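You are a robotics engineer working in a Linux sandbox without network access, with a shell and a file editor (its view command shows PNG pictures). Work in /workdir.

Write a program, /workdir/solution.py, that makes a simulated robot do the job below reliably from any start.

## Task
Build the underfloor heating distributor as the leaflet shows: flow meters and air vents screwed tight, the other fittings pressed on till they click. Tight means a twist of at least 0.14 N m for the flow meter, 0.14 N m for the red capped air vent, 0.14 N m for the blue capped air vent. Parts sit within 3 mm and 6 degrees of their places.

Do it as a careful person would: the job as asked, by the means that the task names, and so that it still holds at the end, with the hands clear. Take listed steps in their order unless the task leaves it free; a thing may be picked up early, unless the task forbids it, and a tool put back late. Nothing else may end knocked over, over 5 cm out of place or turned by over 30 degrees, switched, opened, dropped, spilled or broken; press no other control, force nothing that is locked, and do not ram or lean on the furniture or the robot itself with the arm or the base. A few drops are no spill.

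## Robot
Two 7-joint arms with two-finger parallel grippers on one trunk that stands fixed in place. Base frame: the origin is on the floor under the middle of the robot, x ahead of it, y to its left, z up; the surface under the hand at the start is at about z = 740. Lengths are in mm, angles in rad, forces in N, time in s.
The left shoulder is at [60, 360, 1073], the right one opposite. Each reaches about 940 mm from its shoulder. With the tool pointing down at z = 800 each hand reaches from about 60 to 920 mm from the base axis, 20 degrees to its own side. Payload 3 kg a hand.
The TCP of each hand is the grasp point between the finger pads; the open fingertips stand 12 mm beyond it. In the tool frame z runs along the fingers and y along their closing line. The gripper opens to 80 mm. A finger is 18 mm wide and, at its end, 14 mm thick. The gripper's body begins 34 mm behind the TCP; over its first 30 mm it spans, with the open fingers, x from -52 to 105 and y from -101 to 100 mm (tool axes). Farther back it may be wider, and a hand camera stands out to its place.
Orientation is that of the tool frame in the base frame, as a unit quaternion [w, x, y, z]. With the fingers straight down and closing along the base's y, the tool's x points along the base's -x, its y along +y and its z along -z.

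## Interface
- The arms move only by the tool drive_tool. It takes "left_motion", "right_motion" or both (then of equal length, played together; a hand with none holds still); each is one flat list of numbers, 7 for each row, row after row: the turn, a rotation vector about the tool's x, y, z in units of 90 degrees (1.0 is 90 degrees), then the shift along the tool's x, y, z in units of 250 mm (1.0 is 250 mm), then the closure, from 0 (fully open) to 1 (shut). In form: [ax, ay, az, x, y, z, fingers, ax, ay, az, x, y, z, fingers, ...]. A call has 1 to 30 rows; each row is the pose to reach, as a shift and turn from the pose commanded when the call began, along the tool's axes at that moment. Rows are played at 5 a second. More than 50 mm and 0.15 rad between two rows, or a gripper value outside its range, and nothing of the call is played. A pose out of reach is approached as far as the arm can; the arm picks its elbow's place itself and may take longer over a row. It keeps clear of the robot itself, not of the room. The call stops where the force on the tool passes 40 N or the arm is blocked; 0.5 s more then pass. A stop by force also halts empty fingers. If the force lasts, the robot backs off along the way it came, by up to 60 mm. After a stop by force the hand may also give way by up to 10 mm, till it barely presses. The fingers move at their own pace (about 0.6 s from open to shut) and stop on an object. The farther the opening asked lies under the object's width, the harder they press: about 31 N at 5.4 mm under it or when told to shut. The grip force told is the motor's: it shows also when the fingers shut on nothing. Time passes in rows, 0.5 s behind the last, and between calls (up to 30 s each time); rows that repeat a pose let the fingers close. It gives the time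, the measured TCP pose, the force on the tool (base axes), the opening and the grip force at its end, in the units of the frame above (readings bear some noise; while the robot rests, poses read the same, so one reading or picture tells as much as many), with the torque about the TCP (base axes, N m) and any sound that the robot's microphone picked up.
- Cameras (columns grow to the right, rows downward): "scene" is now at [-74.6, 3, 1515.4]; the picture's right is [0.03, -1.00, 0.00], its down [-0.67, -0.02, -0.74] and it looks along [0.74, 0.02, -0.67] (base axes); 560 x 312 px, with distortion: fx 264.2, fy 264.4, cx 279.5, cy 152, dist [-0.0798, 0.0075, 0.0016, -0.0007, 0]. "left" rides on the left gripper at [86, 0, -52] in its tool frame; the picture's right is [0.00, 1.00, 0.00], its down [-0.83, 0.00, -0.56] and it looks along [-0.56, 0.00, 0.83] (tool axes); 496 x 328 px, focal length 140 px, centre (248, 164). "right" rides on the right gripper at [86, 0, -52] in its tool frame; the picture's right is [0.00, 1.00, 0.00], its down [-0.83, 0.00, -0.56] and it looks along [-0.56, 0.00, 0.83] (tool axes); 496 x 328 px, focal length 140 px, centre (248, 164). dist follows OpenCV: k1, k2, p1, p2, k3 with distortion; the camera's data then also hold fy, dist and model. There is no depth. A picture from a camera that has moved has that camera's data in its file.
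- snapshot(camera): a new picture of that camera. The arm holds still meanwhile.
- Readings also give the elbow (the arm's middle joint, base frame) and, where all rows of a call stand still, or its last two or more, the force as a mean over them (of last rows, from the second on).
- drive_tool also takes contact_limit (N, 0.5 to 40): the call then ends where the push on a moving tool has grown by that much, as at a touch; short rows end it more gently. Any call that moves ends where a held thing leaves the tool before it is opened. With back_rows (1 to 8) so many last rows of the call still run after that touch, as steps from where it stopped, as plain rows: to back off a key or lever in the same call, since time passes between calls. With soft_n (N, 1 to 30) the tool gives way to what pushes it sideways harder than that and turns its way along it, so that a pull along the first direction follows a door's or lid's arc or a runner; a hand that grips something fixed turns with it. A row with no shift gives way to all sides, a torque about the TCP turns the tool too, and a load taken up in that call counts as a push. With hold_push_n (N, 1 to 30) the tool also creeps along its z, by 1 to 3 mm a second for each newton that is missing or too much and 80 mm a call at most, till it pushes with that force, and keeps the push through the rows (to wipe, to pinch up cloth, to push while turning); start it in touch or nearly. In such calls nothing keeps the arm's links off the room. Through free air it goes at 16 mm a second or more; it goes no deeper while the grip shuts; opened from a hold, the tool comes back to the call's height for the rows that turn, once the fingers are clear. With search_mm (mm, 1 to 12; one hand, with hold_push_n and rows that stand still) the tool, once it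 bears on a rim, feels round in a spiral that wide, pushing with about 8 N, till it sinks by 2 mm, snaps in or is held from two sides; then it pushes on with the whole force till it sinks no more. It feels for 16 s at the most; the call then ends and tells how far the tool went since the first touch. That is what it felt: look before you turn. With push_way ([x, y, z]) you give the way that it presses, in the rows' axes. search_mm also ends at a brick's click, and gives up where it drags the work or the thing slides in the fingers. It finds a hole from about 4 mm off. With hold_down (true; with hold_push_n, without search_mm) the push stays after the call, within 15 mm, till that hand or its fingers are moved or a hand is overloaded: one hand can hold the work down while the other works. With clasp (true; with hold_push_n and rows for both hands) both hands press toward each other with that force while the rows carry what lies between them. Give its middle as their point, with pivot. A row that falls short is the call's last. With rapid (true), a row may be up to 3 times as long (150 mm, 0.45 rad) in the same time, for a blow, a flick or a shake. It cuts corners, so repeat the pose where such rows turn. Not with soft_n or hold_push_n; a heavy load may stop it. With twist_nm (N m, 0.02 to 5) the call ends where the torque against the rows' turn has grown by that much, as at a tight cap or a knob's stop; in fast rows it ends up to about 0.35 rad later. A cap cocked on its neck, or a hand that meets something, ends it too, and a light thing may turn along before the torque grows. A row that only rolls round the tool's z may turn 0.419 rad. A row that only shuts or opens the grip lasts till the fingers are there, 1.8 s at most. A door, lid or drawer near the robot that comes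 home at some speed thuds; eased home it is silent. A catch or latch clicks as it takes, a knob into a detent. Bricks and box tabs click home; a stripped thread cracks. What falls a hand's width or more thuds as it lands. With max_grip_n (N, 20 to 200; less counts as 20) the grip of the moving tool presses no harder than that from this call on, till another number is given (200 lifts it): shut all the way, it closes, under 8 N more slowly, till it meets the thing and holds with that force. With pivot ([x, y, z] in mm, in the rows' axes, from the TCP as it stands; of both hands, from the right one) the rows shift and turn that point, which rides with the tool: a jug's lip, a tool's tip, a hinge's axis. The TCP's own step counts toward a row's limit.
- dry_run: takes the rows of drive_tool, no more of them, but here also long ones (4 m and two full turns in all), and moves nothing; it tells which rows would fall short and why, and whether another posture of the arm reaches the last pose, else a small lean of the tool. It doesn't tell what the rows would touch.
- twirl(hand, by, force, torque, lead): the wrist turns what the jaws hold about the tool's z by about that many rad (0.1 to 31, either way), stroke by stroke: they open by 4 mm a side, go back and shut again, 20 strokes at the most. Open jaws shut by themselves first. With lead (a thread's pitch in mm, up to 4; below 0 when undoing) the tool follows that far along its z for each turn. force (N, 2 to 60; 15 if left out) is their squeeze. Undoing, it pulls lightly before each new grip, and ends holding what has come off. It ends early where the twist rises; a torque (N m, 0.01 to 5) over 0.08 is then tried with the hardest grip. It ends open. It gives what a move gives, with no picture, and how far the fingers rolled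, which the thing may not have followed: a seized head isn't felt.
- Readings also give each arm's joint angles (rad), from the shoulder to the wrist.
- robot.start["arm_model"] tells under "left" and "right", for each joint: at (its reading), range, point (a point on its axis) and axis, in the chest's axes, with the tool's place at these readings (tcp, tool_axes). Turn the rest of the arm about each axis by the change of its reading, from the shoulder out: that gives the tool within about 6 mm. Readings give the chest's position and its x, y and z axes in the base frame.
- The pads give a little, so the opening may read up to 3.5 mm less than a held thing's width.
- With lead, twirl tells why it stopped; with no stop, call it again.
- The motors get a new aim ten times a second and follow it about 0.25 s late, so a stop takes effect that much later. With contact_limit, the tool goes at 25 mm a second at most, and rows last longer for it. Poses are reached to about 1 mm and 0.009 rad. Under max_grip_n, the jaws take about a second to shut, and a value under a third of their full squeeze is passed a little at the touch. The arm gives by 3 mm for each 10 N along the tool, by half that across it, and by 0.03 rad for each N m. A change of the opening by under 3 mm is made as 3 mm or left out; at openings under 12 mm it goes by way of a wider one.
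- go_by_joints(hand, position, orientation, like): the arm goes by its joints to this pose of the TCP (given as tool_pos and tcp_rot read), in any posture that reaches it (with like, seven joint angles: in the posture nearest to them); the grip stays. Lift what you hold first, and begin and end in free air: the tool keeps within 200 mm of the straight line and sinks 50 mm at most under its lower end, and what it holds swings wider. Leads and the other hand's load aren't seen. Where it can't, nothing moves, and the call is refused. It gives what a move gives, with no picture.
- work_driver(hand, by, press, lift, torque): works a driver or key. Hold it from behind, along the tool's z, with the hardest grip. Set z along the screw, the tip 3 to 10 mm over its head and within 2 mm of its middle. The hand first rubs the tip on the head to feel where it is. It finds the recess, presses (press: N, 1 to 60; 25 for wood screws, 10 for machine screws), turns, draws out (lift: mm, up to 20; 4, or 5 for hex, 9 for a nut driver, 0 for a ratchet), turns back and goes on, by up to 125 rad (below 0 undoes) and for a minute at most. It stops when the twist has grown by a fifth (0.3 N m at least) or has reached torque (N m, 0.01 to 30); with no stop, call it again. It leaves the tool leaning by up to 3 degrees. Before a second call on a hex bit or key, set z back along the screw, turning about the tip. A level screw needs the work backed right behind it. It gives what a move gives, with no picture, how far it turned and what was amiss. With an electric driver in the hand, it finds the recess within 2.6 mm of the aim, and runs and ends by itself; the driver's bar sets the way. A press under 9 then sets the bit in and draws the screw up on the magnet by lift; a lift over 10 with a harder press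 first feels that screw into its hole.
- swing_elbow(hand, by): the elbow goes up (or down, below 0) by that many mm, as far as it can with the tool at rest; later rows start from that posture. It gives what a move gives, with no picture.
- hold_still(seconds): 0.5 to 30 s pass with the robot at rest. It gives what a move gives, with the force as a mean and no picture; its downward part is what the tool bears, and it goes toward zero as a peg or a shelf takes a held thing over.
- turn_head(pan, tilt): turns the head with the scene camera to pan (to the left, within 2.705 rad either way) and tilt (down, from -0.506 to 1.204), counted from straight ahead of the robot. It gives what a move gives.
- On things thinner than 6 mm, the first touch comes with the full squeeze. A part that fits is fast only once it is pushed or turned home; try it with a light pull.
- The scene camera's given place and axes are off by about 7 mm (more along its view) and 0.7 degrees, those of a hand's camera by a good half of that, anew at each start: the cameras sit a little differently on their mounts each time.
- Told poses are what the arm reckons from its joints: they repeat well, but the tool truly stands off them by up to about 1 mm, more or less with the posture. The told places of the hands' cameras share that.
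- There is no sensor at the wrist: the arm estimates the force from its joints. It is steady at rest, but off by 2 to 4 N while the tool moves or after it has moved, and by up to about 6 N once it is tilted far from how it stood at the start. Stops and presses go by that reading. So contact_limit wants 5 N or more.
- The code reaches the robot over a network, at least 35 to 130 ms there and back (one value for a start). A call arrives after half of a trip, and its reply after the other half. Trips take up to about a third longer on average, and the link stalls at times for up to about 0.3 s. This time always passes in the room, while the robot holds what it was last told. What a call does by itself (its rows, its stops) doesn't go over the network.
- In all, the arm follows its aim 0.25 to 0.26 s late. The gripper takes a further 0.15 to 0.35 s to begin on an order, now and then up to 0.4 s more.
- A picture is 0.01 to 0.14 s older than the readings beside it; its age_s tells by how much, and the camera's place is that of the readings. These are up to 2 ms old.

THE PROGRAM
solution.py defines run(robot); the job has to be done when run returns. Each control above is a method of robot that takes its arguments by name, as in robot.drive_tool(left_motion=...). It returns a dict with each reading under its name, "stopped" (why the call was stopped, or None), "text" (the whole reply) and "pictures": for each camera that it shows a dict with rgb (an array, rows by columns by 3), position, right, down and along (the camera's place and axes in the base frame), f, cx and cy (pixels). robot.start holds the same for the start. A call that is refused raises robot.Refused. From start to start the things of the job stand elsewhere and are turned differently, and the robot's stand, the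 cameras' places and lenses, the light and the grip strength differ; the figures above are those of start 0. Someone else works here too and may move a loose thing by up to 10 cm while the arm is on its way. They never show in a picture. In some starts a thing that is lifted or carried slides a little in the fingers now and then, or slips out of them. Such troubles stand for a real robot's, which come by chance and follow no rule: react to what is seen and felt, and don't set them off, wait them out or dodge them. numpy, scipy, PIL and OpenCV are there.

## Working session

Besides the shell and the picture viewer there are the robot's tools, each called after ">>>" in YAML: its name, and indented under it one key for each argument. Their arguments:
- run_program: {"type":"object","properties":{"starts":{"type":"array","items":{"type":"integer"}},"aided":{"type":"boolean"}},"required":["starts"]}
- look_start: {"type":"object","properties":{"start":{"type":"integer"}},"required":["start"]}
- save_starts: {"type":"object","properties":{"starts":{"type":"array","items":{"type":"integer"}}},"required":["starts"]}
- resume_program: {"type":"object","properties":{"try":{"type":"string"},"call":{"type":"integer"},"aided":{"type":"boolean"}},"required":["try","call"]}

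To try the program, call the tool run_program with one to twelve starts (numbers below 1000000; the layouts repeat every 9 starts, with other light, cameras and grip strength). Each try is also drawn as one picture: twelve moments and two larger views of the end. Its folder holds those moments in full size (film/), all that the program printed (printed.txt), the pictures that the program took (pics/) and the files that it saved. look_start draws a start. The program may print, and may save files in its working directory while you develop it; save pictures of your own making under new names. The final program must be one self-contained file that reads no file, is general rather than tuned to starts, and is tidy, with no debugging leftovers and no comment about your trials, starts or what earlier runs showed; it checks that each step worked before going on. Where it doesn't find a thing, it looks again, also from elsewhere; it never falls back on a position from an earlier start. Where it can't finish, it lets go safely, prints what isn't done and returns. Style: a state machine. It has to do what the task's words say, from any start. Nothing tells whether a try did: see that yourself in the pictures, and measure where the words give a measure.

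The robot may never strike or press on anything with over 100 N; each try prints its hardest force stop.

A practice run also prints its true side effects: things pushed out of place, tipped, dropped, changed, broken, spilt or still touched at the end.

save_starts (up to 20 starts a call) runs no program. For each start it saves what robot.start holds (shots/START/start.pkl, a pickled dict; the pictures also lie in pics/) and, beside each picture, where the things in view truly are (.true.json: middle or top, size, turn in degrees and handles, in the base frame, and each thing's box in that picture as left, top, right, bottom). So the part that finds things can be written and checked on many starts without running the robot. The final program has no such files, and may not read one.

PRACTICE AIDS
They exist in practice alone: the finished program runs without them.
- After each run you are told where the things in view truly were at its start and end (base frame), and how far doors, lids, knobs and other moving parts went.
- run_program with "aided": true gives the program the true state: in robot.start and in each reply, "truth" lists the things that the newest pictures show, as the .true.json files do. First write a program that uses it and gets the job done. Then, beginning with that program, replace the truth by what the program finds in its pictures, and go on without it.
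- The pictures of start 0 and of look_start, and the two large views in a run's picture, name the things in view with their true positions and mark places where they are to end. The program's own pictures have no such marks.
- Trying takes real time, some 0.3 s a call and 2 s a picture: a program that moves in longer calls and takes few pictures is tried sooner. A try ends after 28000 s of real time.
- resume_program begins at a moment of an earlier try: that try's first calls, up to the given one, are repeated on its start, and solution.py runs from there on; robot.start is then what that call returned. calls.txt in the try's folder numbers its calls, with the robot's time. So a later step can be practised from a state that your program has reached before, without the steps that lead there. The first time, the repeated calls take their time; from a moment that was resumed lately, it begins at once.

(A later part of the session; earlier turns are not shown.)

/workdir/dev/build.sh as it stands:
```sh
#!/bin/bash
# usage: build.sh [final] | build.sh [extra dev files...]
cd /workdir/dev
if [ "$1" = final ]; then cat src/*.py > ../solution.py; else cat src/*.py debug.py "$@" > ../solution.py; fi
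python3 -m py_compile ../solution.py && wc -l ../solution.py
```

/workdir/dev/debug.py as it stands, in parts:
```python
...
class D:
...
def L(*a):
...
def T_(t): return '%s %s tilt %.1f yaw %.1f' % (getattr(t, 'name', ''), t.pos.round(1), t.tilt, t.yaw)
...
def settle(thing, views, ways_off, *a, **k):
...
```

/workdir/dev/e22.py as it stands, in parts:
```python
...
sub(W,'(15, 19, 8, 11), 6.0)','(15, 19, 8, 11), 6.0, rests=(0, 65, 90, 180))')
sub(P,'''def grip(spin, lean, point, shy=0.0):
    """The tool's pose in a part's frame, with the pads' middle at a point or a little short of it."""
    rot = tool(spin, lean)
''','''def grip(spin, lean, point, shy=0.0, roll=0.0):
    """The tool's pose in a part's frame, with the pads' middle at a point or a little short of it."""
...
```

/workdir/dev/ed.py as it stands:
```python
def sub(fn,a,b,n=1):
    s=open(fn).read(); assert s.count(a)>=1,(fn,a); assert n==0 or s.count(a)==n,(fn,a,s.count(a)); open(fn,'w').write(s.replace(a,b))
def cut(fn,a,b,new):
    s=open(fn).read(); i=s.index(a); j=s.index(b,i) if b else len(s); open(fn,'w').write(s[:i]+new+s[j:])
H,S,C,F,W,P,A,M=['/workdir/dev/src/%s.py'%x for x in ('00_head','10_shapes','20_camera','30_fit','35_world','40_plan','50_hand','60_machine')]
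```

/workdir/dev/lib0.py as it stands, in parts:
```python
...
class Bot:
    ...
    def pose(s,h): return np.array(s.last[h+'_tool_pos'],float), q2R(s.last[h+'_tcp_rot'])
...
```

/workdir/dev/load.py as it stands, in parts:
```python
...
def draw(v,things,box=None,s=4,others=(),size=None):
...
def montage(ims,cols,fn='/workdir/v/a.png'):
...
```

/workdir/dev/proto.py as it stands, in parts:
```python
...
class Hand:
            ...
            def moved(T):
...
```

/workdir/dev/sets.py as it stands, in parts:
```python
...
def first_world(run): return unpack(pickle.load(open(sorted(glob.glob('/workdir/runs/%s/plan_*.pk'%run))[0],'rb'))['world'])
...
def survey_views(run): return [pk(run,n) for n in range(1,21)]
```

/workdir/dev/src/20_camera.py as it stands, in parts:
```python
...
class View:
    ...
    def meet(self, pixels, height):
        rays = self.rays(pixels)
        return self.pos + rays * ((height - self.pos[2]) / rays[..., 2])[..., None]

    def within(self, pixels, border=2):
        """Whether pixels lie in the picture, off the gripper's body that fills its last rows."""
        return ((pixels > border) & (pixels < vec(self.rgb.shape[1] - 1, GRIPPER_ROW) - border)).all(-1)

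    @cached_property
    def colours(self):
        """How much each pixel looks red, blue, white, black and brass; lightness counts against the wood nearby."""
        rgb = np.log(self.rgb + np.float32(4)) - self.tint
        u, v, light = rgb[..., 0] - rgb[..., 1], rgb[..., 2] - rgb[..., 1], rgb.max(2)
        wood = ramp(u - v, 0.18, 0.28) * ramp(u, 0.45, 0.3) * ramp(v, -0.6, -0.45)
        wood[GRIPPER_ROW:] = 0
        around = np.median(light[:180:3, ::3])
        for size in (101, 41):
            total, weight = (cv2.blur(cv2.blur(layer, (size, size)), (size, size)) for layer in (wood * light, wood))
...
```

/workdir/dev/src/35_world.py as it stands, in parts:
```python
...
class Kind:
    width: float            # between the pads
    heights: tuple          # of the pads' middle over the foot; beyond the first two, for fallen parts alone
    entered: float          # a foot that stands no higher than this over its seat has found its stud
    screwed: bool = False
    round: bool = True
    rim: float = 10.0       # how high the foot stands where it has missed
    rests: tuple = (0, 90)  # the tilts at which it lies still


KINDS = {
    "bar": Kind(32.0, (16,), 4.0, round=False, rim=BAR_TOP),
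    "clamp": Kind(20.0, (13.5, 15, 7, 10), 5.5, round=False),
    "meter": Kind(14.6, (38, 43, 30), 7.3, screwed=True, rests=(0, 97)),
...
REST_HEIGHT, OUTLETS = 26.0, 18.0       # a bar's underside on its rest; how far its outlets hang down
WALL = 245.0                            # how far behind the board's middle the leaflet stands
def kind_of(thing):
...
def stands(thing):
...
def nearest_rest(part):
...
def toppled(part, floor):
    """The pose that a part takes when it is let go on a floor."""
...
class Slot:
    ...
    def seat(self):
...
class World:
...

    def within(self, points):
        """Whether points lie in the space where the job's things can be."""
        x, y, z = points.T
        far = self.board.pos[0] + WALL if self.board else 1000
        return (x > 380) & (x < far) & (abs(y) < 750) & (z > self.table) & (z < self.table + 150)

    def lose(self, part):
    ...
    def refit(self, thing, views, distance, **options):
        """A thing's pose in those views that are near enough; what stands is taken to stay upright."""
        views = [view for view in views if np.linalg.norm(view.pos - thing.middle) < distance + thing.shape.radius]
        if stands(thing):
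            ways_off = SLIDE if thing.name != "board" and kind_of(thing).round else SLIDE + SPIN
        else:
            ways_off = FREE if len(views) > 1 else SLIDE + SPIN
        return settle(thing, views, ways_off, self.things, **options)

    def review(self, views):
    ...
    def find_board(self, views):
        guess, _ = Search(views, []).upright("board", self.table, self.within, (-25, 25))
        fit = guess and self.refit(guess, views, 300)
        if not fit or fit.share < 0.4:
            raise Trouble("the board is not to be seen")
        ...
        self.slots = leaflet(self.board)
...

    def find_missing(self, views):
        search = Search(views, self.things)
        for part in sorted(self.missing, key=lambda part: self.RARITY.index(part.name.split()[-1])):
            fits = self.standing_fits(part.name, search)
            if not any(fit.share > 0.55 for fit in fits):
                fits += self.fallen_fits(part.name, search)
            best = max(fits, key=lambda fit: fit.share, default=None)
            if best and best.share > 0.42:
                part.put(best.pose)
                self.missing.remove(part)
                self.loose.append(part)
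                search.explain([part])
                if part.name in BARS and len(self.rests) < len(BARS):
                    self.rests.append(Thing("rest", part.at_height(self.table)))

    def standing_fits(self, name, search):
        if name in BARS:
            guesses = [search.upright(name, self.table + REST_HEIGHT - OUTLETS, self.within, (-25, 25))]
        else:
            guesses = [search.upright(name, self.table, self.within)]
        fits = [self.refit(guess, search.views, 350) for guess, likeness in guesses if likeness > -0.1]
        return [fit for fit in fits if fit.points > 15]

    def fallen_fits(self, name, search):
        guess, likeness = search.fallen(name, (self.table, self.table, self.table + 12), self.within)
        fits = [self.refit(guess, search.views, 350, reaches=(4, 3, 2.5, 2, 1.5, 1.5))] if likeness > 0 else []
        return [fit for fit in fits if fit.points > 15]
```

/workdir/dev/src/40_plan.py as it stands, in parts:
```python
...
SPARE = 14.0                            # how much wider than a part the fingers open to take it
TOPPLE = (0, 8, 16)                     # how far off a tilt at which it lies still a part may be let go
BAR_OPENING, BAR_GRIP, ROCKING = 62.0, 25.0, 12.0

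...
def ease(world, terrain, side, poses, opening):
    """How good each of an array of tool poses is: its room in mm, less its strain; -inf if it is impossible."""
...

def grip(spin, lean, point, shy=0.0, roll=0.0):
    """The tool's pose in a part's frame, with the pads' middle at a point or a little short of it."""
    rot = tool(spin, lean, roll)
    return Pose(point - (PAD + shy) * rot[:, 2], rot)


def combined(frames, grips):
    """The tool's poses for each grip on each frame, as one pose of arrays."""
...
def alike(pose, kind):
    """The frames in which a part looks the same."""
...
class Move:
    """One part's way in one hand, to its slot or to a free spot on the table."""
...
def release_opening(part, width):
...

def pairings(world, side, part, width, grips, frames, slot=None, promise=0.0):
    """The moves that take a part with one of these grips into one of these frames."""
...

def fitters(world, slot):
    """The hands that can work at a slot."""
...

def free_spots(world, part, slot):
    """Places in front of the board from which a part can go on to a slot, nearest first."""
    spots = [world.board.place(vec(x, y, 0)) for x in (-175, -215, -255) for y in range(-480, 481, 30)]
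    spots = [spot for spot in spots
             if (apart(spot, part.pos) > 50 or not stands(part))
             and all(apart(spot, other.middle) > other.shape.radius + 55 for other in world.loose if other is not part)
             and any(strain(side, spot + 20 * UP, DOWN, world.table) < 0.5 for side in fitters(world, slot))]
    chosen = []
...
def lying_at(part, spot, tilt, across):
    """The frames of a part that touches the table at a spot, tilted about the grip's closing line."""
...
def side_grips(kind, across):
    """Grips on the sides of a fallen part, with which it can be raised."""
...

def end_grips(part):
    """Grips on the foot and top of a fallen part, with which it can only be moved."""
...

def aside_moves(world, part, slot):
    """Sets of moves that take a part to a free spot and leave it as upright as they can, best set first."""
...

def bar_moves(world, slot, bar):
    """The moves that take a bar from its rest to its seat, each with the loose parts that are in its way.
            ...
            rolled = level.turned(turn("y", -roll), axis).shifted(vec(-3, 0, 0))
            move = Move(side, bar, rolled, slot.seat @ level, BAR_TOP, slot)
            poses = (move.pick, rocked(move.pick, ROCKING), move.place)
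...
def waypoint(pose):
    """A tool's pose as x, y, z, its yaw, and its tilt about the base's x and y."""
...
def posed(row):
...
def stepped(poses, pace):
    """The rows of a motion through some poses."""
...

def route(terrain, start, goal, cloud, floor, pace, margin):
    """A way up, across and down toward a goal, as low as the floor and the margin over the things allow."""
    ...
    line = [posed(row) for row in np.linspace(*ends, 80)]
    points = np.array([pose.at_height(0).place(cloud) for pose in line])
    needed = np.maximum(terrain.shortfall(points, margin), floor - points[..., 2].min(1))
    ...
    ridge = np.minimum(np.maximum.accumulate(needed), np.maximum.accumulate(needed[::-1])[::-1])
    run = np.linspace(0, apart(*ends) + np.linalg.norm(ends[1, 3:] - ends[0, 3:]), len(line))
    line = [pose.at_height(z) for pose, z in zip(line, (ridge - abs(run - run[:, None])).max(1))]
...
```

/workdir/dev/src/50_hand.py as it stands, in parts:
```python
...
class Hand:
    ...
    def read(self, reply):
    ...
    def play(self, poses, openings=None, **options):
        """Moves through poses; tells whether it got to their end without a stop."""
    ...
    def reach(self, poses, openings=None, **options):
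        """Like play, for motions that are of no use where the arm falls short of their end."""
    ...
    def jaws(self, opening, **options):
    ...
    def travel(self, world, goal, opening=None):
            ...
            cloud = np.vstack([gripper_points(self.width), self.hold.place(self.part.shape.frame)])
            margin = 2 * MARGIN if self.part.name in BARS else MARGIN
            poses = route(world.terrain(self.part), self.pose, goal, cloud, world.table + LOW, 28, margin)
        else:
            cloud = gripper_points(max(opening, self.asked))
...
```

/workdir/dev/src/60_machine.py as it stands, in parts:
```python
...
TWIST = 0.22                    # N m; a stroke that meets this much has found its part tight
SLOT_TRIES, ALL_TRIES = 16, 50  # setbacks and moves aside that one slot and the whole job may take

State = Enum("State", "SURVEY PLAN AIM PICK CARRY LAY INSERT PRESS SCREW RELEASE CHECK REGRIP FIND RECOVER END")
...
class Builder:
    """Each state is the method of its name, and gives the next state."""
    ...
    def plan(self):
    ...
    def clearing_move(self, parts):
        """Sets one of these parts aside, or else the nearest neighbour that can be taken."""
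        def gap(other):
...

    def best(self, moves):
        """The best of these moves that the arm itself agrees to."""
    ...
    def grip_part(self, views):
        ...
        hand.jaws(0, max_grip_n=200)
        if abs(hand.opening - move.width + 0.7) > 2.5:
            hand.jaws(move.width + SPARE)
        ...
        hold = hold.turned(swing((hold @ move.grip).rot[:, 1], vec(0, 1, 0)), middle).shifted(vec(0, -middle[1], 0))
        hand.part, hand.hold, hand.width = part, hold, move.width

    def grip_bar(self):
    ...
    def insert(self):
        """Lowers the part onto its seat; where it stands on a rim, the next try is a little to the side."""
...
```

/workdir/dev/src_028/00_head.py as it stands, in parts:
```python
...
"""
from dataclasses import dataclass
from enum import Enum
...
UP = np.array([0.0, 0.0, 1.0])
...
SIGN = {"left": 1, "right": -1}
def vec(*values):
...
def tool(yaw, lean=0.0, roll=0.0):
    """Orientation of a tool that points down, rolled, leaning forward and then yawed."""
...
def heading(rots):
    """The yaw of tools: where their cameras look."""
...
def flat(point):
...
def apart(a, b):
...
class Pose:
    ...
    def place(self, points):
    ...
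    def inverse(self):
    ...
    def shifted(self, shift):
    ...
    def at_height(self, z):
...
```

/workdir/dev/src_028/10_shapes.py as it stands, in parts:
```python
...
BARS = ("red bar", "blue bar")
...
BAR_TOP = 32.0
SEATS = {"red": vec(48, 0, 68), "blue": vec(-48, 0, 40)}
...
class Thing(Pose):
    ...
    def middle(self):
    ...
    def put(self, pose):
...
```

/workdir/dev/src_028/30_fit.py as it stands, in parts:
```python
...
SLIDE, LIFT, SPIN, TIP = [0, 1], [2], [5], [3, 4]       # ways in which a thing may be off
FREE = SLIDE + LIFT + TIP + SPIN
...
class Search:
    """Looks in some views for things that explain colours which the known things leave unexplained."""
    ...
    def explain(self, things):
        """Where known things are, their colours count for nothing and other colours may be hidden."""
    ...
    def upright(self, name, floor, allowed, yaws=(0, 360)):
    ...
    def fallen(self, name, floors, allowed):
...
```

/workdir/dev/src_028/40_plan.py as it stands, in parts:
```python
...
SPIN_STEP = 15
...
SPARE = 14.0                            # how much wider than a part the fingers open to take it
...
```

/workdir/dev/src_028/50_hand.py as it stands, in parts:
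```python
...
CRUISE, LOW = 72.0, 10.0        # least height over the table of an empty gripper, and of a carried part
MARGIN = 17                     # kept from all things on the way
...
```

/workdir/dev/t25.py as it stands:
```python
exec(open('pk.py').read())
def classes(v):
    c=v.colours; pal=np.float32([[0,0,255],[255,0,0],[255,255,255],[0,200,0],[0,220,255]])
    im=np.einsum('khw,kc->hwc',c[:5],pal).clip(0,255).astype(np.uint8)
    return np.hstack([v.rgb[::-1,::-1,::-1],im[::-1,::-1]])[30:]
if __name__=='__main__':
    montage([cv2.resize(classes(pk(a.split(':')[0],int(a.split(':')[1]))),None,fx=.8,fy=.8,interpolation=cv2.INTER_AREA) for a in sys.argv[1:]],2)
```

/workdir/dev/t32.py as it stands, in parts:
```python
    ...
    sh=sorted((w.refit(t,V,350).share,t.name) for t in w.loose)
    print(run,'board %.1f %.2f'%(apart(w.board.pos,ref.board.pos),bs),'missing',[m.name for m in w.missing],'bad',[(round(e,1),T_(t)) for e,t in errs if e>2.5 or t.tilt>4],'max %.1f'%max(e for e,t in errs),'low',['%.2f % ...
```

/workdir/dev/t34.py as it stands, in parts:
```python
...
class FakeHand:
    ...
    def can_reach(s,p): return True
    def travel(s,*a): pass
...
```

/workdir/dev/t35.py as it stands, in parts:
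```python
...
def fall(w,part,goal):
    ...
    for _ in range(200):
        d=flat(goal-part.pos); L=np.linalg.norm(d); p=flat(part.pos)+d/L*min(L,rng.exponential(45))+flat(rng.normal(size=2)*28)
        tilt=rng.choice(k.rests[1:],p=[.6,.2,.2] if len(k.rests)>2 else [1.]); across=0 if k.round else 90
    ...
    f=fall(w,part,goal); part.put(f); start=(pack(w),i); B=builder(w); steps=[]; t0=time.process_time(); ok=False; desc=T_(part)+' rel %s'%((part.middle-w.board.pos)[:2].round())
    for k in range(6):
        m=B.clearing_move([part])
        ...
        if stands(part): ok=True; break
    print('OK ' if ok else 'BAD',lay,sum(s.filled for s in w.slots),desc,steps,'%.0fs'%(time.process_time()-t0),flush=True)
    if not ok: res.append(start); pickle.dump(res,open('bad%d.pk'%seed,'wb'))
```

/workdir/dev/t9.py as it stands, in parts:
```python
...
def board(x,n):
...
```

View /workdir/v/a.png

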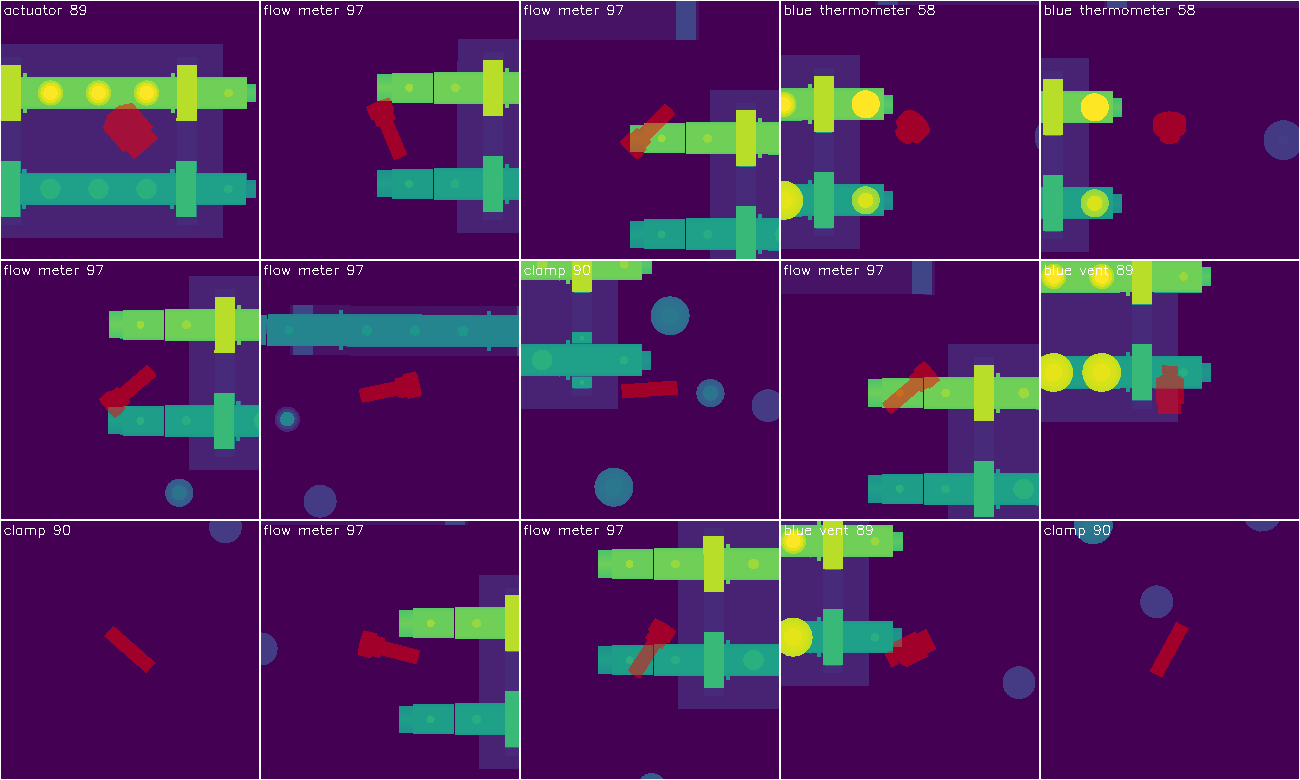

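```bash
cd /workdir/dev; cat > e23.py <<'E'
from ed import *
sub(W,'''    rests: tuple = (0, 90)  # the tilts at which it lies still
''','''    rests: tuple = (0, 90)  # the tilts at which it lies still
    topple: float = 8.0     # let go at twice this angle from such a tilt, it still falls back
''')
sub(W,'5.5, round=False)','5.5, round=False, topple=17.0)')
sub(P,'''TOPPLE = (0, 8, 16)                     # how far off a tilt at which it lies still a part may be let go
''','')
sub(P,'''def grip(spin, lean, point, shy=0.0, roll=0.0):
    """The tool's pose in a part's frame, with the pads' middle at a point or a little short of it."""
    rot = tool(spin, lean, roll)
''','''def grip(spin, lean, point, shy=0.0):
    """The tool's pose in a part's frame, with the pads' middle at a point or a little short of it."""
    rot = tool(spin, lean)
''')
sub(P,'''    width: float
    slot: Slot = None
''','''    width: float
    rough: bool = False     # whether the part may turn as the fingers close
    slot: Slot = None
''')
cut(P,'def pairings(','def fitters(','''class Takings:
    """Those of some grips with which a hand can take a part where it is."""

    def __init__(self, world, side, part, width, grips, rough=False):
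        self.world, self.side, self.part, self.width, self.rough = world, side, part, width, rough
        picks = combined(alike(part, kind_of(part)), grips)
        scores = ease(world, world.terrain(), side, picks, width + SPARE)
        scores -= 0.03 * np.degrees(np.arccos(np.clip(-picks.rot[..., 2, 2], -1, 1)))
        scores -= np.linspace(0, 0.3, len(grips))[:, None]
        usable = np.flatnonzero(np.isfinite(scores).any(1))
        self.grips, self.scores = [grips[g] for g in usable], scores[usable]
        self.picks = Pose(picks.pos[usable], picks.rot[usable])

    def moves(self, frames, slot=None, promise=0.0):
        """The best moves into these frames; a promise tells what each frame is worth."""
        if not self.grips:
            return []
        world, part, picks, places = self.world, self.part, self.picks, combined(frames, self.grips)
        worth = ease(world, world.terrain(part), self.side, places, release_opening(part, self.width)) + promise
        back = ahead = np.zeros(worth.shape)
        if slot and kind_of(part).screwed:          # the strokes need room to both sides
            back, ahead = (np.cumprod([np.roll(worth, way * k, 1) > 0.5 for k in range(1, 5)], 0).sum(0)
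                           for way in (-1, 1))
            worth = np.where((ahead >= 2) & (back + ahead >= 3), worth + 0.6 * (back + ahead - 8), -np.inf)
        moves = []
        for g in np.flatnonzero(np.isfinite(worth).any(1)):
            scores = self.scores[g, :, None] + worth[g]
            scores -= 0.008 * abs(heading(picks.rot[g])[:, None] - heading(places.rot[g]))
            for i, j in zip(*np.unravel_index(np.argsort(-scores, None)[:6], scores.shape)):
                if np.isfinite(scores[i, j]):
                    moves.append(Move(self.side, part, part.inverse() @ Pose(picks.pos[g, i], picks.rot[g, i]),
                                      Pose(places.pos[g, j], places.rot[g, j]), self.width, self.rough, slot,
                                      scores[i, j], (SPIN_STEP * back[g, j], -SPIN_STEP * ahead[g, j])))
        return moves


def upright_grips(kind):
    return [grip(0, lean, height * UP) for height in kind.heights[:2] for lean in range(-30, 31, 5)]


def fitting_moves(world, slot, part):
    """The moves that take a standing part straight to a slot."""
    kind = kind_of(part)
    moves = [move for side in SIGN
             for move in Takings(world, side, part, kind.width, upright_grips(kind)).moves(alike(slot.seat, kind), slot)]
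    for move in moves:
        move.score -= apart(part.pos, slot.seat.pos) / 100
    return moves


''')
sub(P,'''             and all(apart(spot, other.middle) > other.shape.radius + 55 for other in world.loose if other is not part)
''','''             and all(apart(spot, other.middle) > other.shape.radius + (55 if stands(other) else 110) for other in others)
''')
sub(P,'''    spots = [world.board.place(vec(x, y, 0))''','''    others = [other for other in world.loose if other is not part]
    spots = [world.board.place(vec(x, y, 0))''')
cut(P,'def end_grips(','def bar_moves(','''def rough_grips(part, tilt, across):
    """Grips from all round on a fallen part, with which it can only be moved."""
    frame, ends = lying_at(part, 0 * UP, tilt, across)[0], np.ptp(part.shape.corners, axis=0)
    points = frame.place(part.shape.middle + np.outer((0, -0.3, 0.3), ends * (ends == ends.max())))
    return [frame.inverse() @ grip(spin, lean, flat(point) + max(point[2], 11 + abs(lean) / 12) * UP)
            for point in points for spin in SPINS for lean in (0, -15, 15, 30, 45)]


def prospects(world, part, spot, tilt, across, width):
    """For each yaw of a part that lies at a spot: how well it could be raised further."""
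    kind, terrain = kind_of(part), world.terrain(part)
    grips, lower = side_grips(kind, across), max(rest for rest in kind.rests if rest < tilt - 50)
    picks, places = (combined(lying_at(part, spot, angle, across), grips) for angle in (tilt, lower + kind.topple))
    return np.max([ease(world, terrain, side, picks, width + SPARE)
                   + ease(world, terrain, side, places, width + SPARE).max(1, keepdims=True) for side in SIGN], (0, 1))


def aside_moves(world, part, slot):
    """Sets of moves that take a part to a free spot and leave it as upright as they can, best set first."""
    kind, spots, lies = kind_of(part), free_spots(world, part, slot), nearest_rest(part)
    across, width = 0, kind.width
    if not kind.round and abs(part.rot[2, 1]) > 0.3:        # on its side, a clamp is raised by its ends
        across, width = 90, np.ptp(part.shape.corners[:, 0])

    def sets(takings, rest, tilt):
        for spot in spots if any(taking.grips for taking in takings) else ():
            promise = prospects(world, part, spot, rest, across, width) if rest else 0.0
            frames = lying_at(part, spot, tilt, across)
            yield [move for taking in takings for move in taking.moves(frames, None, promise)]

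    grips = upright_grips(kind) if stands(part) else side_grips(kind, across)
    square = [Takings(world, side, part, width, grips) for side in SIGN]
    for rest in kind.rests:
        for tilt in rest + kind.topple * np.arange(3):
            if tilt == lies or tilt < lies - 30:
                yield from sets(square, rest, tilt)
    if not stands(part):
        grips = rough_grips(part, lies, across)
        for span in (66, 48, 30):
            yield from sets([Takings(world, side, part, span, grips, True) for side in SIGN], lies, lies)


def hemmed_in(world, part):
    """Whether a part could be taken if there were no other loose parts around it."""
    bare = copy(world)
    bare.loose = [other for other in world.loose if other is part or other.name in BARS]
    return any(aside_moves(bare, part, world.slot_for(part)))


''')
sub(P,'slot.seat @ level, BAR_TOP, slot)','slot.seat @ level, BAR_TOP, slot=slot)')
sub(P,'def aside_moves(world, part, slot):','def aside_moves(world, part):')
sub(P,'free_spots(world, part, slot), nearest','free_spots(world, part), nearest')
sub(P,'aside_moves(bare, part, world.slot_for(part))','aside_moves(bare, part)')
sub(P,'''def free_spots(world, part, slot):
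    """Places in front of the board from which a part can go on to a slot, nearest first."""
''','''def free_spots(world, part):
    """Places in front of the board from which a part can go on to its slot, nearest first."""
    slot = min((slot for slot in world.slots if slot.name == part.name and not slot.filled),
               key=lambda slot: apart(slot.seat.pos, part.pos))
''')
sub(H,'from dataclasses','from copy import copy\nfrom dataclasses')
cut(M,'''        """Sets one of these parts aside''','''    def best(''','''        """Sets one of these parts aside, or else a neighbour that hems it in."""
        def aside(candidates):
            return next(filter(None, (self.best(moves) for part in candidates for moves in aside_moves(world, part))), None)

        def neighbours():
            for part in filter(lambda part: hemmed_in(world, part), parts):
                others = (other for other in world.loose if other not in parts and other.name not in BARS)
                yield from sorted((other for other in others if apart(other.middle, part.middle) < 140),
                                  key=lambda other: apart(other.middle, part.middle))

        world = self.world
        return aside(parts) or aside(neighbours())

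''')
sub(M,'''        if abs(hand.opening - move.width + 0.7) > 2.5:''','''        if hand.opening < 8 or not move.rough and abs(hand.opening - move.width + 0.7) > 2.5:''')
sub(M,'''        hand.part, hand.hold, hand.width = part, hold, move.width
''','''        hand.part, hand.hold, hand.width = part, hold, hand.opening if move.rough else move.width
''')
E
python3 e23.py
python3 - <<'E'
import sys; sys.path.insert(0,'/workdir/dev')
from ed import *
f='/workdir/dev/t35.py'
cut(f,"    for k in range(6):","    print('OK '","""    for k in range(30):
        try: B.plan()
        except Hopeless: break
        m=B.move
        if m.slot: w.loose.remove(m.part); m.slot.filled=True; steps.append('.'); continue
        m.part.put(m.place@m.grip.inverse()); steps.append('%s%s%d'%(m.side[0],('' if m.part is part else '*')+('R' if m.rough else ''),round(m.part.tilt))); m.part.put(toppled(m.part,w.table))
        if stands(part): ok=True; break
""")
sub(f,"d=flat(goal-part.pos); L=np.linalg.norm(d); p=flat(part.pos)+d/L*min(L,rng.exponential(45))+flat(rng.normal(size=2)*28)",
 "d=flat(goal-part.pos) if goal[0]<620 or part.pos[0]<620 else vec(-200,0,0); L=np.linalg.norm(d); p=flat(part.pos)+d/L*min(L,rng.exponential(45))+flat(rng.normal(size=2)*32)")
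E
export OMP_NUM_THREADS=1; (timeout 500 python3 t35.py 1 110 > /tmp/a.txt 2>&1 &  timeout 500 python3 t35.py 2 110 > /tmp/b.txt 2>&1; wait); cat /tmp/a.txt /tmp/b.txt | cut -c1-3 | sort | uniq -c;  cat /tmp/a.txt /tmp/b.txt | grep -E "BAD|R[0-9]|\*|Err|line" | cut -c1-170; python3 t36.py bad1.pk bad2.pk
```

```text
      7 BAD
    198 OK 
BAD 6 11 actuator [758.1 -78.1 772. ] tilt 90.0 yaw 40.7 rel [ 20. -36.] ['.', '.'] 3s
OK  4 0 actuator [ 809.  -285.   759.4] tilt 90.0 yaw 66.0 rel [  61. -236.] ['rR90', 'r0'] 4s
OK  2 0 actuator [ 813.  -218.3  759.4] tilt 90.0 yaw -177.4 rel [  30. -194.] ['rR90', 'r0'] 3s
OK  8 0 flow meter [768.4 195.7 753.8] tilt 97.0 yaw 135.1 rel [ 31. 199.] ['lR97', 'l0'] 3s
OK  2 6 flow meter [622.1  23.1 754.1] tilt 97.0 yaw 87.6 rel [-136.   19.] ['lR97', 'r0'] 3s
OK  2 5 clamp [ 654.6 -280.2  749.8] tilt 90.0 yaw -58.9 rel [ -97. -251.] ['rR90', 'r17'] 3s
OK  5 8 flow meter [738.4 358.4 754.3] tilt 97.0 yaw -101.7 rel [-13. 412.] ['lR97', 'l0'] 3s
OK  2 9 actuator [619.2 -87.2 759.4] tilt 90.0 yaw 61.8 rel [-126.  -40.] ['rR90', 'l0'] 3s
BAD 5 11 actuator [ 843.5 -193.6  759.6] tilt 90.0 yaw 149.5 rel [  64. -156.] ['.'] 2s
OK  1 8 flow meter [756.1 365.1 754. ] tilt 97.0 yaw 138.8 rel [ 21. 373.] ['lR97', 'l0'] 3s
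BAD 8 13 red vent [672.  168.1 753.7] tilt 90.0 yaw 53.6 rel [-72. 212.] [] 1s
OK  5 0 actuator [ 838.8 -298.3  759.6] tilt 90.0 yaw -130.4 rel [  65. -293.] ['rR90', 'r0'] 3s
BAD 2 8 flow meter [768.5  41.2 766.2] tilt 97.0 yaw 87.7 rel [10. 37.] ['.'] 2s
OK  4 6 flow meter [635.9  53.  754.1] tilt 97.0 yaw 62.8 rel [-136.   53.] ['lR97', 'r0'] 3s
OK  0 1 flow meter [818.5 246.8 754. ] tilt 97.0 yaw 78.0 rel [ 54. 242.] ['lR97', 'l0'] 3s
OK  5 2 clamp [ 791.3 -309.8  750. ] tilt 90.0 yaw 164.7 rel [  32. -291.] ['rR90', 'r17'] 3s
OK  2 1 flow meter [849.3 274.4 754.1] tilt 97.0 yaw 118.6 rel [106. 274.] ['lR97', 'l0'] 3s
OK  8 12 blue vent [ 696.1 -204.8  753.7] tilt 90.0 yaw 0.7 rel [ -38. -180.] ['rR90', 'r0'] 3s
OK  6 11 actuator [ 820.9 -474.5  759.9] tilt 90.0 yaw 68.2 rel [  73. -425.] ['rR90', 'r0'] 3s
OK  2 0 actuator [ 760.6 -167.8  759.4] tilt 90.0 yaw -1.0 rel [  29. -143.] ['rR90', 'r0'] 3s
OK  1 5 clamp [ 673.6 -186.1  749.7] tilt 90.0 yaw -86.0 rel [ -77. -159.] ['r*0', 'r*0', 'rR90', 'r17'] 7s
BAD 2 11 actuator [678.  -50.  771.5] tilt 90.0 yaw -98.4 rel [-83. -50.] ['.', '.'] 3s
BAD 8 13 red vent [690.4 158.8 753.7] tilt 90.0 yaw 69.4 rel [-59. 206.] [] 1s
OK  8 0 actuator [ 727.9 -203.6  759.1] tilt 90.0 yaw -86.6 rel [ -29. -205.] ['rR90', 'r0'] 3s
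OK  7 4 clamp [595.2 277.  749.7] tilt 90.0 yaw 95.0 rel [-170.  302.] ['lR90', 'l17'] 3s
OK  2 1 flow meter [865.7 261.9 754.1] tilt 97.0 yaw 102.0 rel [115. 259.] ['lR97', 'l0'] 3s
BAD 7 8 flow meter [763.4 143.8 754. ] tilt 97.0 yaw -94.3 rel [  8. 198.] ['.'] 2s
OK  1 11 actuator [ 740.4 -257.   759.3] tilt 90.0 yaw 121.5 rel [ -30. -209.] ['rR90', 'r0'] 3s
OK  3 5 clamp [611.5 222.6 749.7] tilt 90.0 yaw 177.6 rel [-146.  141.] ['lR90', 'l17'] 3s
OK  5 5 clamp [728.3 381.5 750. ] tilt 90.0 yaw -168.5 rel [-28. 400.] ['lR90', 'l17'] 3s
OK  5 1 flow meter [677.1 244.3 754.3] tilt 97.0 yaw 133.7 rel [-60. 248.] ['lR97', 'l0'] 3s
OK  0 3 clamp [679.  264.2 749.7] tilt 90.0 yaw 119.9 rel [-86. 285.] ['lR90', 'l17'] 3s
OK  1 0 red vent [838.6 145.2 753.9] tilt 90.0 yaw -169.2 rel [ 57. 167.] ['lR90', 'l0'] 3s
OK  5 0 actuator [ 791.6 -338.4  759.6] tilt 90.0 yaw 43.0 rel [  53. -296.] ['rR90', 'r0'] 3s
```

View /workdir/v/a.png

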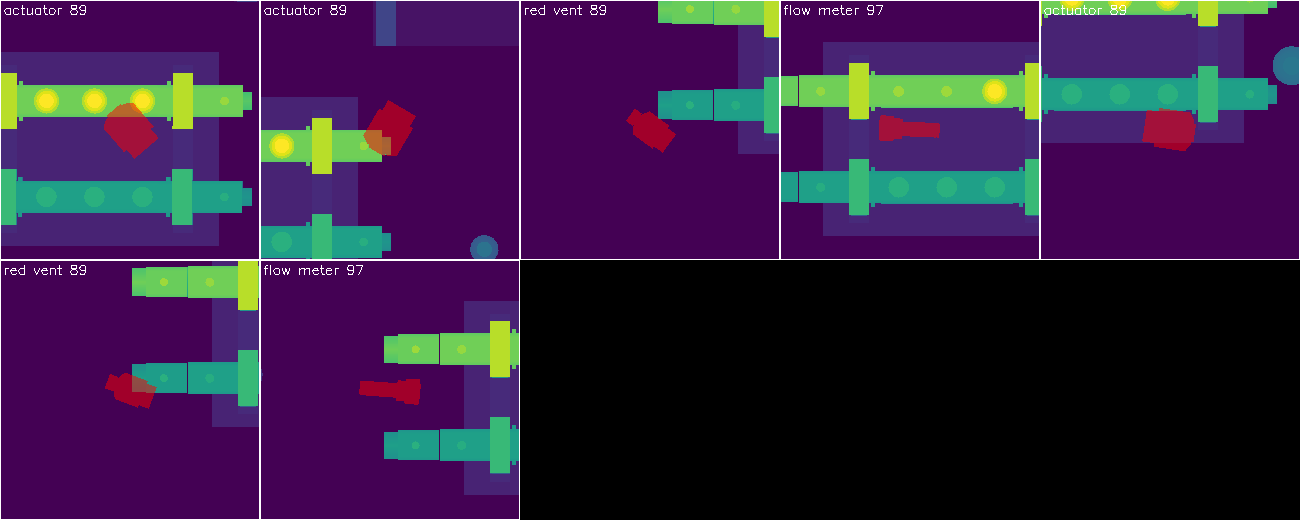

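```bash
cd /workdir/dev; cat > e24.py <<'E'
from ed import *
sub(P,'''    if not stands(part):
        grips = rough_grips(part, lies, across)
        for span in (66, 48, 30):
            yield from sets([Takings(world, side, part, span, grips, True) for side in SIGN], lies, lies)
''','''    grips = rough_grips(part, lies, across)
    for span in (66, 48, 30):
        yield from sets([Takings(world, side, part, span, grips, True) for side in SIGN], lies, lies)
''')
sub(P,'Grips from all round on a fallen part, with which','Grips from all round on a part, with which')
cut(P,'def route(','    points = np.array([pose.at_height','''def detour(board, start, goal):
    """The corners of a way round the distributor, for what falls in between its bars is beyond the fingers' reach."""
    (x, y, _), (goal_x, goal_y, _) = board.inverse().place(np.array([start, goal]))
    front, flank = -150, 260 if y > 20 else -215
    inward = goal_x > front and -215 < goal_y < 260
    corners = [(front, goal_y)] if inward else []
    if x > front and (inward or goal_y / flank < 1):
        corners = [(front, flank if y / flank > 1 else y), *corners]
        if inward and abs(flank - goal_y) < goal_x - front:
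            corners = [(goal_x, flank)]
    return [board.place(flat(corner)) for corner in corners]


def route(terrain, start, goal, cloud, floor, pace, margin, corners=()):
    """A way up, across and down toward a goal, as low as the floor and the margin over the things allow."""
    ends = np.array([waypoint(start), waypoint(goal)])
    track = np.array([start.pos, *corners, goal.pos])[:, :2]
    marks = np.r_[0, np.cumsum(np.linalg.norm(np.diff(track, axis=0), axis=1) + 1e-9)]
    rows = np.linspace(*ends, 120)
    rows[:, :2] = np.transpose([np.interp(np.linspace(0, marks[-1], len(rows)), marks, column) for column in track.T])
    line = [posed(row) for row in rows]
''')
sub(P,'np.linspace(0, apart(*ends) + np.linalg','np.linspace(0, marks[-1] + np.linalg')
sub(A,'''            margin = 2 * MARGIN if self.part.name in BARS else MARGIN
            poses = route(world.terrain(self.part), self.pose, goal, cloud, world.table + LOW, 28, margin)
''','''            margin, corners = MARGIN, detour(world.board, self.pose.pos, goal.pos)
            if self.part.name in BARS:
                margin, corners = 2 * MARGIN, ()
            poses = route(world.terrain(self.part), self.pose, goal, cloud, world.table + LOW, 28, margin, corners)
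''')
# search
sub(S,'''    @cached_property
    def frame(self):''','''    def holds(self, points):
        return (np.einsum("sfk,nk->nsf", self.normals, np.float32(points)) < self.levels).all(2).any(1)

    @cached_property
    def frame(self):''')
cut(W,'    def find_missing(',None,'''    def find_missing(self, views):
        search = Search(views, self.things)
        for part in sorted(self.missing, key=lambda part: self.RARITY.index(part.name.split()[-1])):
            fit = self.sighting(part.name, search)
            if fit:
                part.put(fit.pose)
                self.missing.remove(part)
                self.loose.append(part)
                search.explain([part])
                if part.name in BARS and len(self.rests) < len(BARS):
                    self.rests.append(Thing("rest", part.at_height(self.table)))

    def sighting(self, name, search):
        """The best fit of a part that is not yet accounted for, standing or else fallen; None if there is none."""
        floor, yaws = (self.table + REST_HEIGHT, (-25, 25)) if name in BARS else (self.table, (0, 360))
        floors = self.table + vec(0, 0, 0, 0, 12, *(seat[2] + BAR_TOP for seat in SEATS.values()))
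        attempts = ((0.1, lambda allowed: search.upright(name, floor - OUTLETS * (name in BARS), allowed, yaws)),
                    (0.0, lambda allowed: search.fallen(name, floors, allowed)))
        best, needed = None, 0.42
        for favour, guesser in attempts:
            tried = []
            while len(tried) < 3 and needed < 0.65:
                guess, likeness = guesser(lambda points: self.vacant(points, tried))
                if likeness < -0.15:
                    break
                tried.append(guess.middle)
                fit = self.refit(guess, search.views, 350, reaches=(4, 3, 2.5, 2, 1.5))
                if fit.points > 15 and fit.share > needed and self.vacant(fit.pose.middle[None])[0]:
                    best, needed = fit, fit.share + favour
        return best
''')
sub(W,'''    def within(self, points):
        """Whether points lie in the space where the job's things can be."""
        x, y, z = points.T
        far = self.board.pos[0] + WALL if self.board else 1000
        return (x > 380) & (x < far) & (abs(y) < 750) & (z > self.table) & (z < self.table + 150)
''','''    def vacant(self, points, shunned=()):
        """Whether points lie where the middle of a further thing can be, and off some shunned places."""
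        x, y, z = points.T
        far = self.board.pos[0] + WALL + 40 if self.board else 1000
        free = (x > 380) & (x < far) & (abs(y) < 800) & (z > self.table) & (z < self.table + 150)
        for place in shunned:
            free &= np.linalg.norm(points - place, axis=1) > 30
        for thing in self.things:
            near = np.flatnonzero(free & (np.linalg.norm(points - thing.middle, axis=1) < thing.shape.radius))
            free[near] = ~thing.shape.holds(thing.inverse().place(points[near]))
        return free
''')
sub(W,'self.table, self.within, (-25, 25))','self.table, self.vacant, (-25, 25))')
sub(W,'''        if stands(thing):
            ways_off = SLIDE if thing.name != "board" and kind_of(thing).round else SLIDE + SPIN
        else:
            ways_off = FREE if len(views) > 1 else SLIDE + SPIN
        return settle(thing, views, ways_off, self.things, **options)
''','''        if stands(thing) or len(views) < 2:
            spinless = stands(thing) and thing.name != "board" and kind_of(thing).round
            return settle(thing, views, SLIDE if spinless else SLIDE + SPIN, self.things, **options)
        fit = settle(thing, views, FREE, self.things, **options)
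        rested = Thing(thing.name, toppled(fit.pose, self.table))
        if abs(rested.middle[2] - fit.pose.middle[2]) < 3 and abs(rested.tilt - fit.pose.tilt) < 6:
            others = [other for other in self.things if other is not thing]
            return settle(rested, views, SLIDE + SPIN, others, reaches=(2.5, 1.5))
        return fit
''')
sub(M,'SLOT_TRIES, ALL_TRIES = 16, 50','SLOT_TRIES, ALL_TRIES = 30, 80')
E
python3 e24.py; grep -n "REST_HEIGHT - OUTLETS\|OUTLETS" src/*.py
export OMP_NUM_THREADS=1 OPENBLAS_NUM_THREADS=1; sed -i '/^_sf=/d; s/e>2.5 or/e>4 or/' t32.py; (python3 t32.py 0 2 > /tmp/a.txt 2>&1 &  python3 t32.py 1 2 > /tmp/b.txt 2>&1; wait); cat /tmp/a.txt /tmp/b.txt | cut -c1-200
```

```text
src/35_world.py:26:REST_HEIGHT, OUTLETS = 26.0, 18.0       # a bar's underside on its rest; how far its outlets hang down
src/35_world.py:179:        attempts = ((0.1, lambda allowed: search.upright(name, floor - OUTLETS * (name in BARS), allowed, yaws)),
src/60_machine.py:334:        part.put(toppled(part, self.world.table + (REST_HEIGHT - OUTLETS if part.name in BARS else 0)))
026_start0 board 0.8 0.79 missing [] bad [] max 2.2 low ['0.69 clamp', '0.70 blue bar'] 14s
026_start2 board 1.8 0.73 missing [] bad [] max 2.6 low ['0.55 blue bar', '0.70 blue thermometer'] 14s
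026_start4 board 0.8 0.82 missing [] bad [] max 1.5 low ['0.66 blue bar', '0.78 red bar'] 14s
027_start12 board 2.5 0.78 missing [] bad [] max 3.6 low ['0.66 blue bar', '0.75 red bar'] 13s
027_start14 board 0.6 0.82 missing [] bad [] max 3.3 low ['0.67 blue bar', '0.72 red bar'] 13s
027_start16 board 1.3 0.65 missing [] bad [] max 1.9 low ['0.46 blue bar', '0.63 blue thermometer'] 22s
027_start18 board 0.8 0.77 missing [] bad [] max 3.1 low ['0.67 red bar', '0.67 blue bar'] 14s
028_start20 board 0.1 0.81 missing [] bad [] max 0.3 low ['0.77 blue bar', '0.77 red bar'] 14s
028_start22 board 0.1 0.74 missing [] bad [] max 1.1 low ['0.68 clamp', '0.69 blue bar'] 14s
028_start24 board 0.0 0.76 missing [] bad [] max 0.1 low ['0.69 blue bar', '0.73 red bar'] 14s
028_start26 board 0.0 0.80 missing [] bad [] max 0.2 low ['0.66 blue bar', '0.75 red bar'] 13s
028_start28 board 1.3 0.80 missing [] bad [] max 1.5 low ['0.55 clamp', '0.68 blue bar'] 14s
026_start1 board 1.8 0.79 missing [] bad [] max 2.5 low ['0.61 blue bar', '0.68 red bar'] 14s
026_start3 board 0.5 0.75 missing [] bad [] max 1.6 low ['0.62 blue bar', '0.71 red bar'] 13s
027_start11 board 1.6 0.78 missing [] bad [] max 2.5 low ['0.62 blue bar', '0.74 red bar'] 14s
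027_start13 board 1.7 0.71 missing [] bad [] max 2.5 low ['0.52 blue bar', '0.66 red bar'] 23s
027_start15 board 0.7 0.74 missing [] bad [] max 1.6 low ['0.57 clamp', '0.63 clamp'] 13s
027_start17 board 1.3 0.76 missing [] bad [] max 2.5 low ['0.67 blue bar', '0.68 red bar'] 13s
027_start19 board 0.0 0.74 missing [] bad [] max 0.1 low ['0.69 blue bar', '0.72 clamp'] 13s
028_start21 board 0.1 0.78 missing [] bad [] max 0.4 low ['0.70 blue bar', '0.79 flow meter'] 14s
028_start23 board 0.1 0.71 missing [] bad [] max 0.2 low ['0.63 blue bar', '0.70 clamp'] 14s
028_start25 board 0.0 0.76 missing [] bad [] max 0.1 low ['0.63 blue bar', '0.73 red bar'] 14s
028_start27 board 0.0 0.74 missing [] bad [] max 0.1 low ['0.68 blue bar', '0.72 red bar'] 14s
```

```bash
cd /workdir/dev; cat > t37.py <<'E'
exec(open('sets.py').read())
exec(open('t25.py').read().split("if __name__")[0].split('\n',1)[1])
ims=[]
for run in ('027_start16','027_start13'):
    V=survey_views(run); w=first_world(run); bar=[t for t in w.loose if t.name=='blue bar'][0]
    for k in (11,12,14):
        v=V[k]; f=settle(bar,[v],SLIDE,w.things); print(run,k,f.points,round(f.share,2),(f.pose.pos-bar.pos).round(1)); ims.append(draw(v,[bar],size=520,others=w.things)[:300])
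montage(ims,3)
E
python3 t37.py
```

```text
027_start16 11 405 0.47 [ 0.6 -1.   0. ]
027_start16 12 396 0.46 [0.9 0.  0. ]
027_start16 14 377 0.64 [-0.1  0.4  0. ]
027_start13 11 403 0.5 [ 0.6 -0.5  0. ]
027_start13 12 404 0.5 [1.  0.9 0. ]
027_start13 14 376 0.65 [0.1 0.2 0. ]
```

View /workdir/v/a.png

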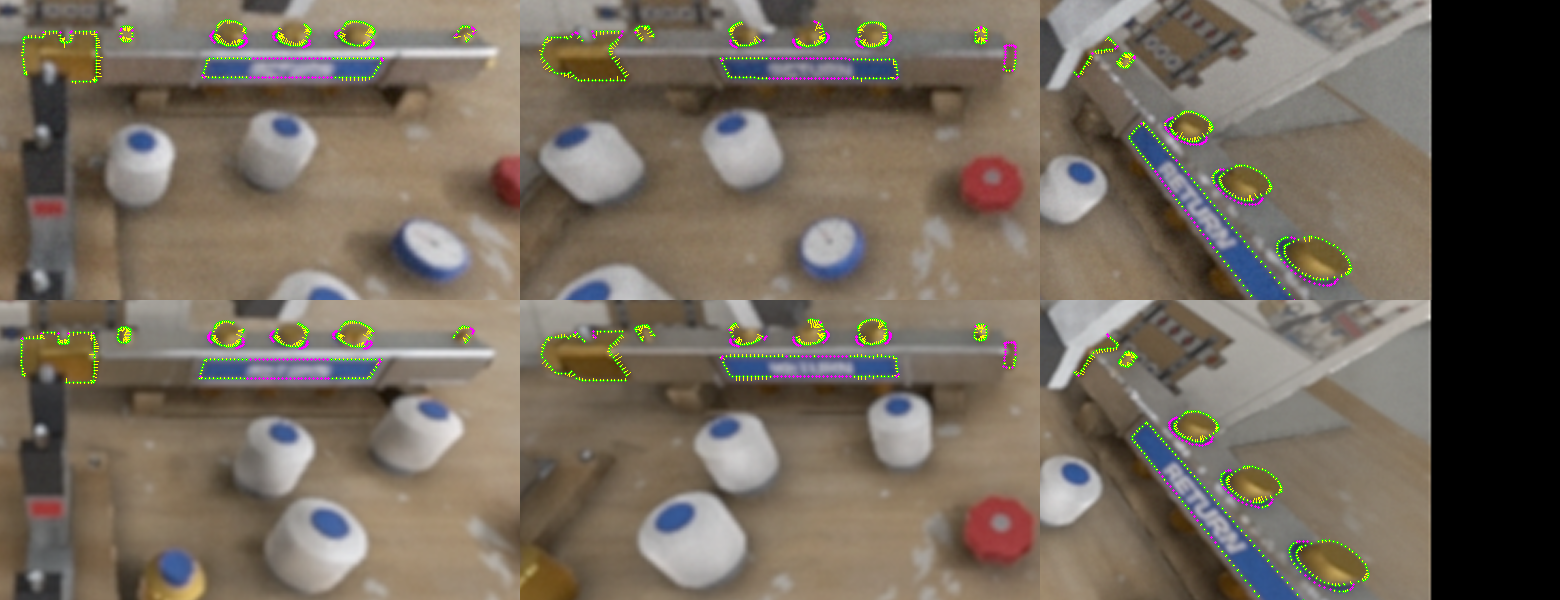

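```bash
cd /workdir/dev; python3 - <<'E'
from ed import *
sub(W,'best, needed = None, 0.42','best, needed = None, 0.33 if name in BARS else 0.42')
E
cat > h1.py <<'E'

# ======== drop harness (development only)
class Hn: todo = None; drop = False; part = None; c0 = 0; rng = None; results = []; steps = []
_plan, _carry, _find = Builder.plan, Builder.carry, Builder.find
def truth_of(part):
    near = [t for t in D.truth if part.name.split()[-1] in t['name'] and apart(t['centre'], part.middle) < 25]
    return ['%s tilt %s' % (t['centre'], t['tilt']) for t in near]
def close(self, verdict):
    if Hn.part:
        line = '%s %s %s calls %d truth %s' % (verdict, Hn.part.name, Hn.steps, D.calls - Hn.c0, truth_of(Hn.part)); L('RESULT', line); Hn.part = None
        Hn.results.append(verdict)
def plan(self):
    w = self.world
    if Hn.todo is None:
        Hn.rng = np.random.default_rng(int(abs(self.hands['left'].mount[0]) * 1e4))
        Hn.todo = [w.loose[i] for i in Hn.rng.permutation(len(w.loose)) if w.loose[i].name not in BARS]
    urgent = [p for p in w.loose if not stands(p)]
    if w.missing or urgent:
        if self.slot_tries < 12:
            if w.missing: return _plan(self)
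            self.move = self.clearing_move(urgent)
            if self.move:
                self.slot_tries += 1; m = self.move; Hn.steps.append('%s%s%d>%d' % ('' if m.part is Hn.part else '*', 'R' if m.rough else '', m.part.tilt, (m.place @ m.grip.inverse()).tilt)); return State.PICK
        close(self, 'FAIL')
        for p in urgent: w.loose.remove(p); w.rests.append(p)
        w.missing.clear()
    close(self, 'ok')
    self.slot_tries = self.all_tries = 0; self.failed = []
    while Hn.todo and D.calls < 620:
        part = Hn.todo.pop()
        self.move = part in w.loose and self.clearing_move([part])
        if self.move and self.move.part is part:
            Hn.drop, Hn.part, Hn.c0, Hn.steps = True, part, D.calls, []; return State.PICK
    print('harness', Hn.results); self.move = None
    return State.END
def carry(self):
    if not Hn.drop: return _carry(self)
    Hn.drop = False; h = self.hand; part = h.part
    share = Hn.rng.uniform(0.3, 1); over = h.pose.shifted(share * flat(self.move.place.pos - h.pose.pos))
    over = over.at_height(self.world.table + 125); h.travel(self.world, over)
    for lean in Hn.rng.permutation([50, 70, 95, -50, -70, -95] if part.name != 'clamp' and 'therm' not in part.name and 'wheel' not in part.name else [70, 95, 110, -70, -95, -110]).tolist() + [30]:
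        goal = Pose(over.pos, tool(float(heading(over.rot)), lean)); goal = goal.at_height(self.world.table + (125 if lean < 0 else 100))
        if ease(self.world, self.world.terrain(part), h.side, Pose(goal.pos[None], goal.rot[None]), 60)[0] > -9 and h.can_reach(stepped([h.pose, goal], 30)): break
    h.play(stepped([h.pose, goal], 30)); L('DROP', part.name, 'lean', lean, T_(part)); h.part = None; h.jaws(75); h.play(stepped([h.pose, over], 30))
    self.world.lose(part); self.move = None
    return State.PLAN
def find(self):
    lost = list(self.world.missing); Hn.steps.append('F')
    try: return _find(self)
    except Hopeless: self.slot_tries = 12; return State.PLAN
    finally:
        for p in lost: L('FOUND' if p in self.world.loose else 'NOTFOUND', T_(p), 'middle', p.middle, 'truth', truth_of(p))
Builder.plan, Builder.carry, Builder.find = plan, carry, find
E
./build.sh h1.py
```

```text
1920 ../solution.py
```

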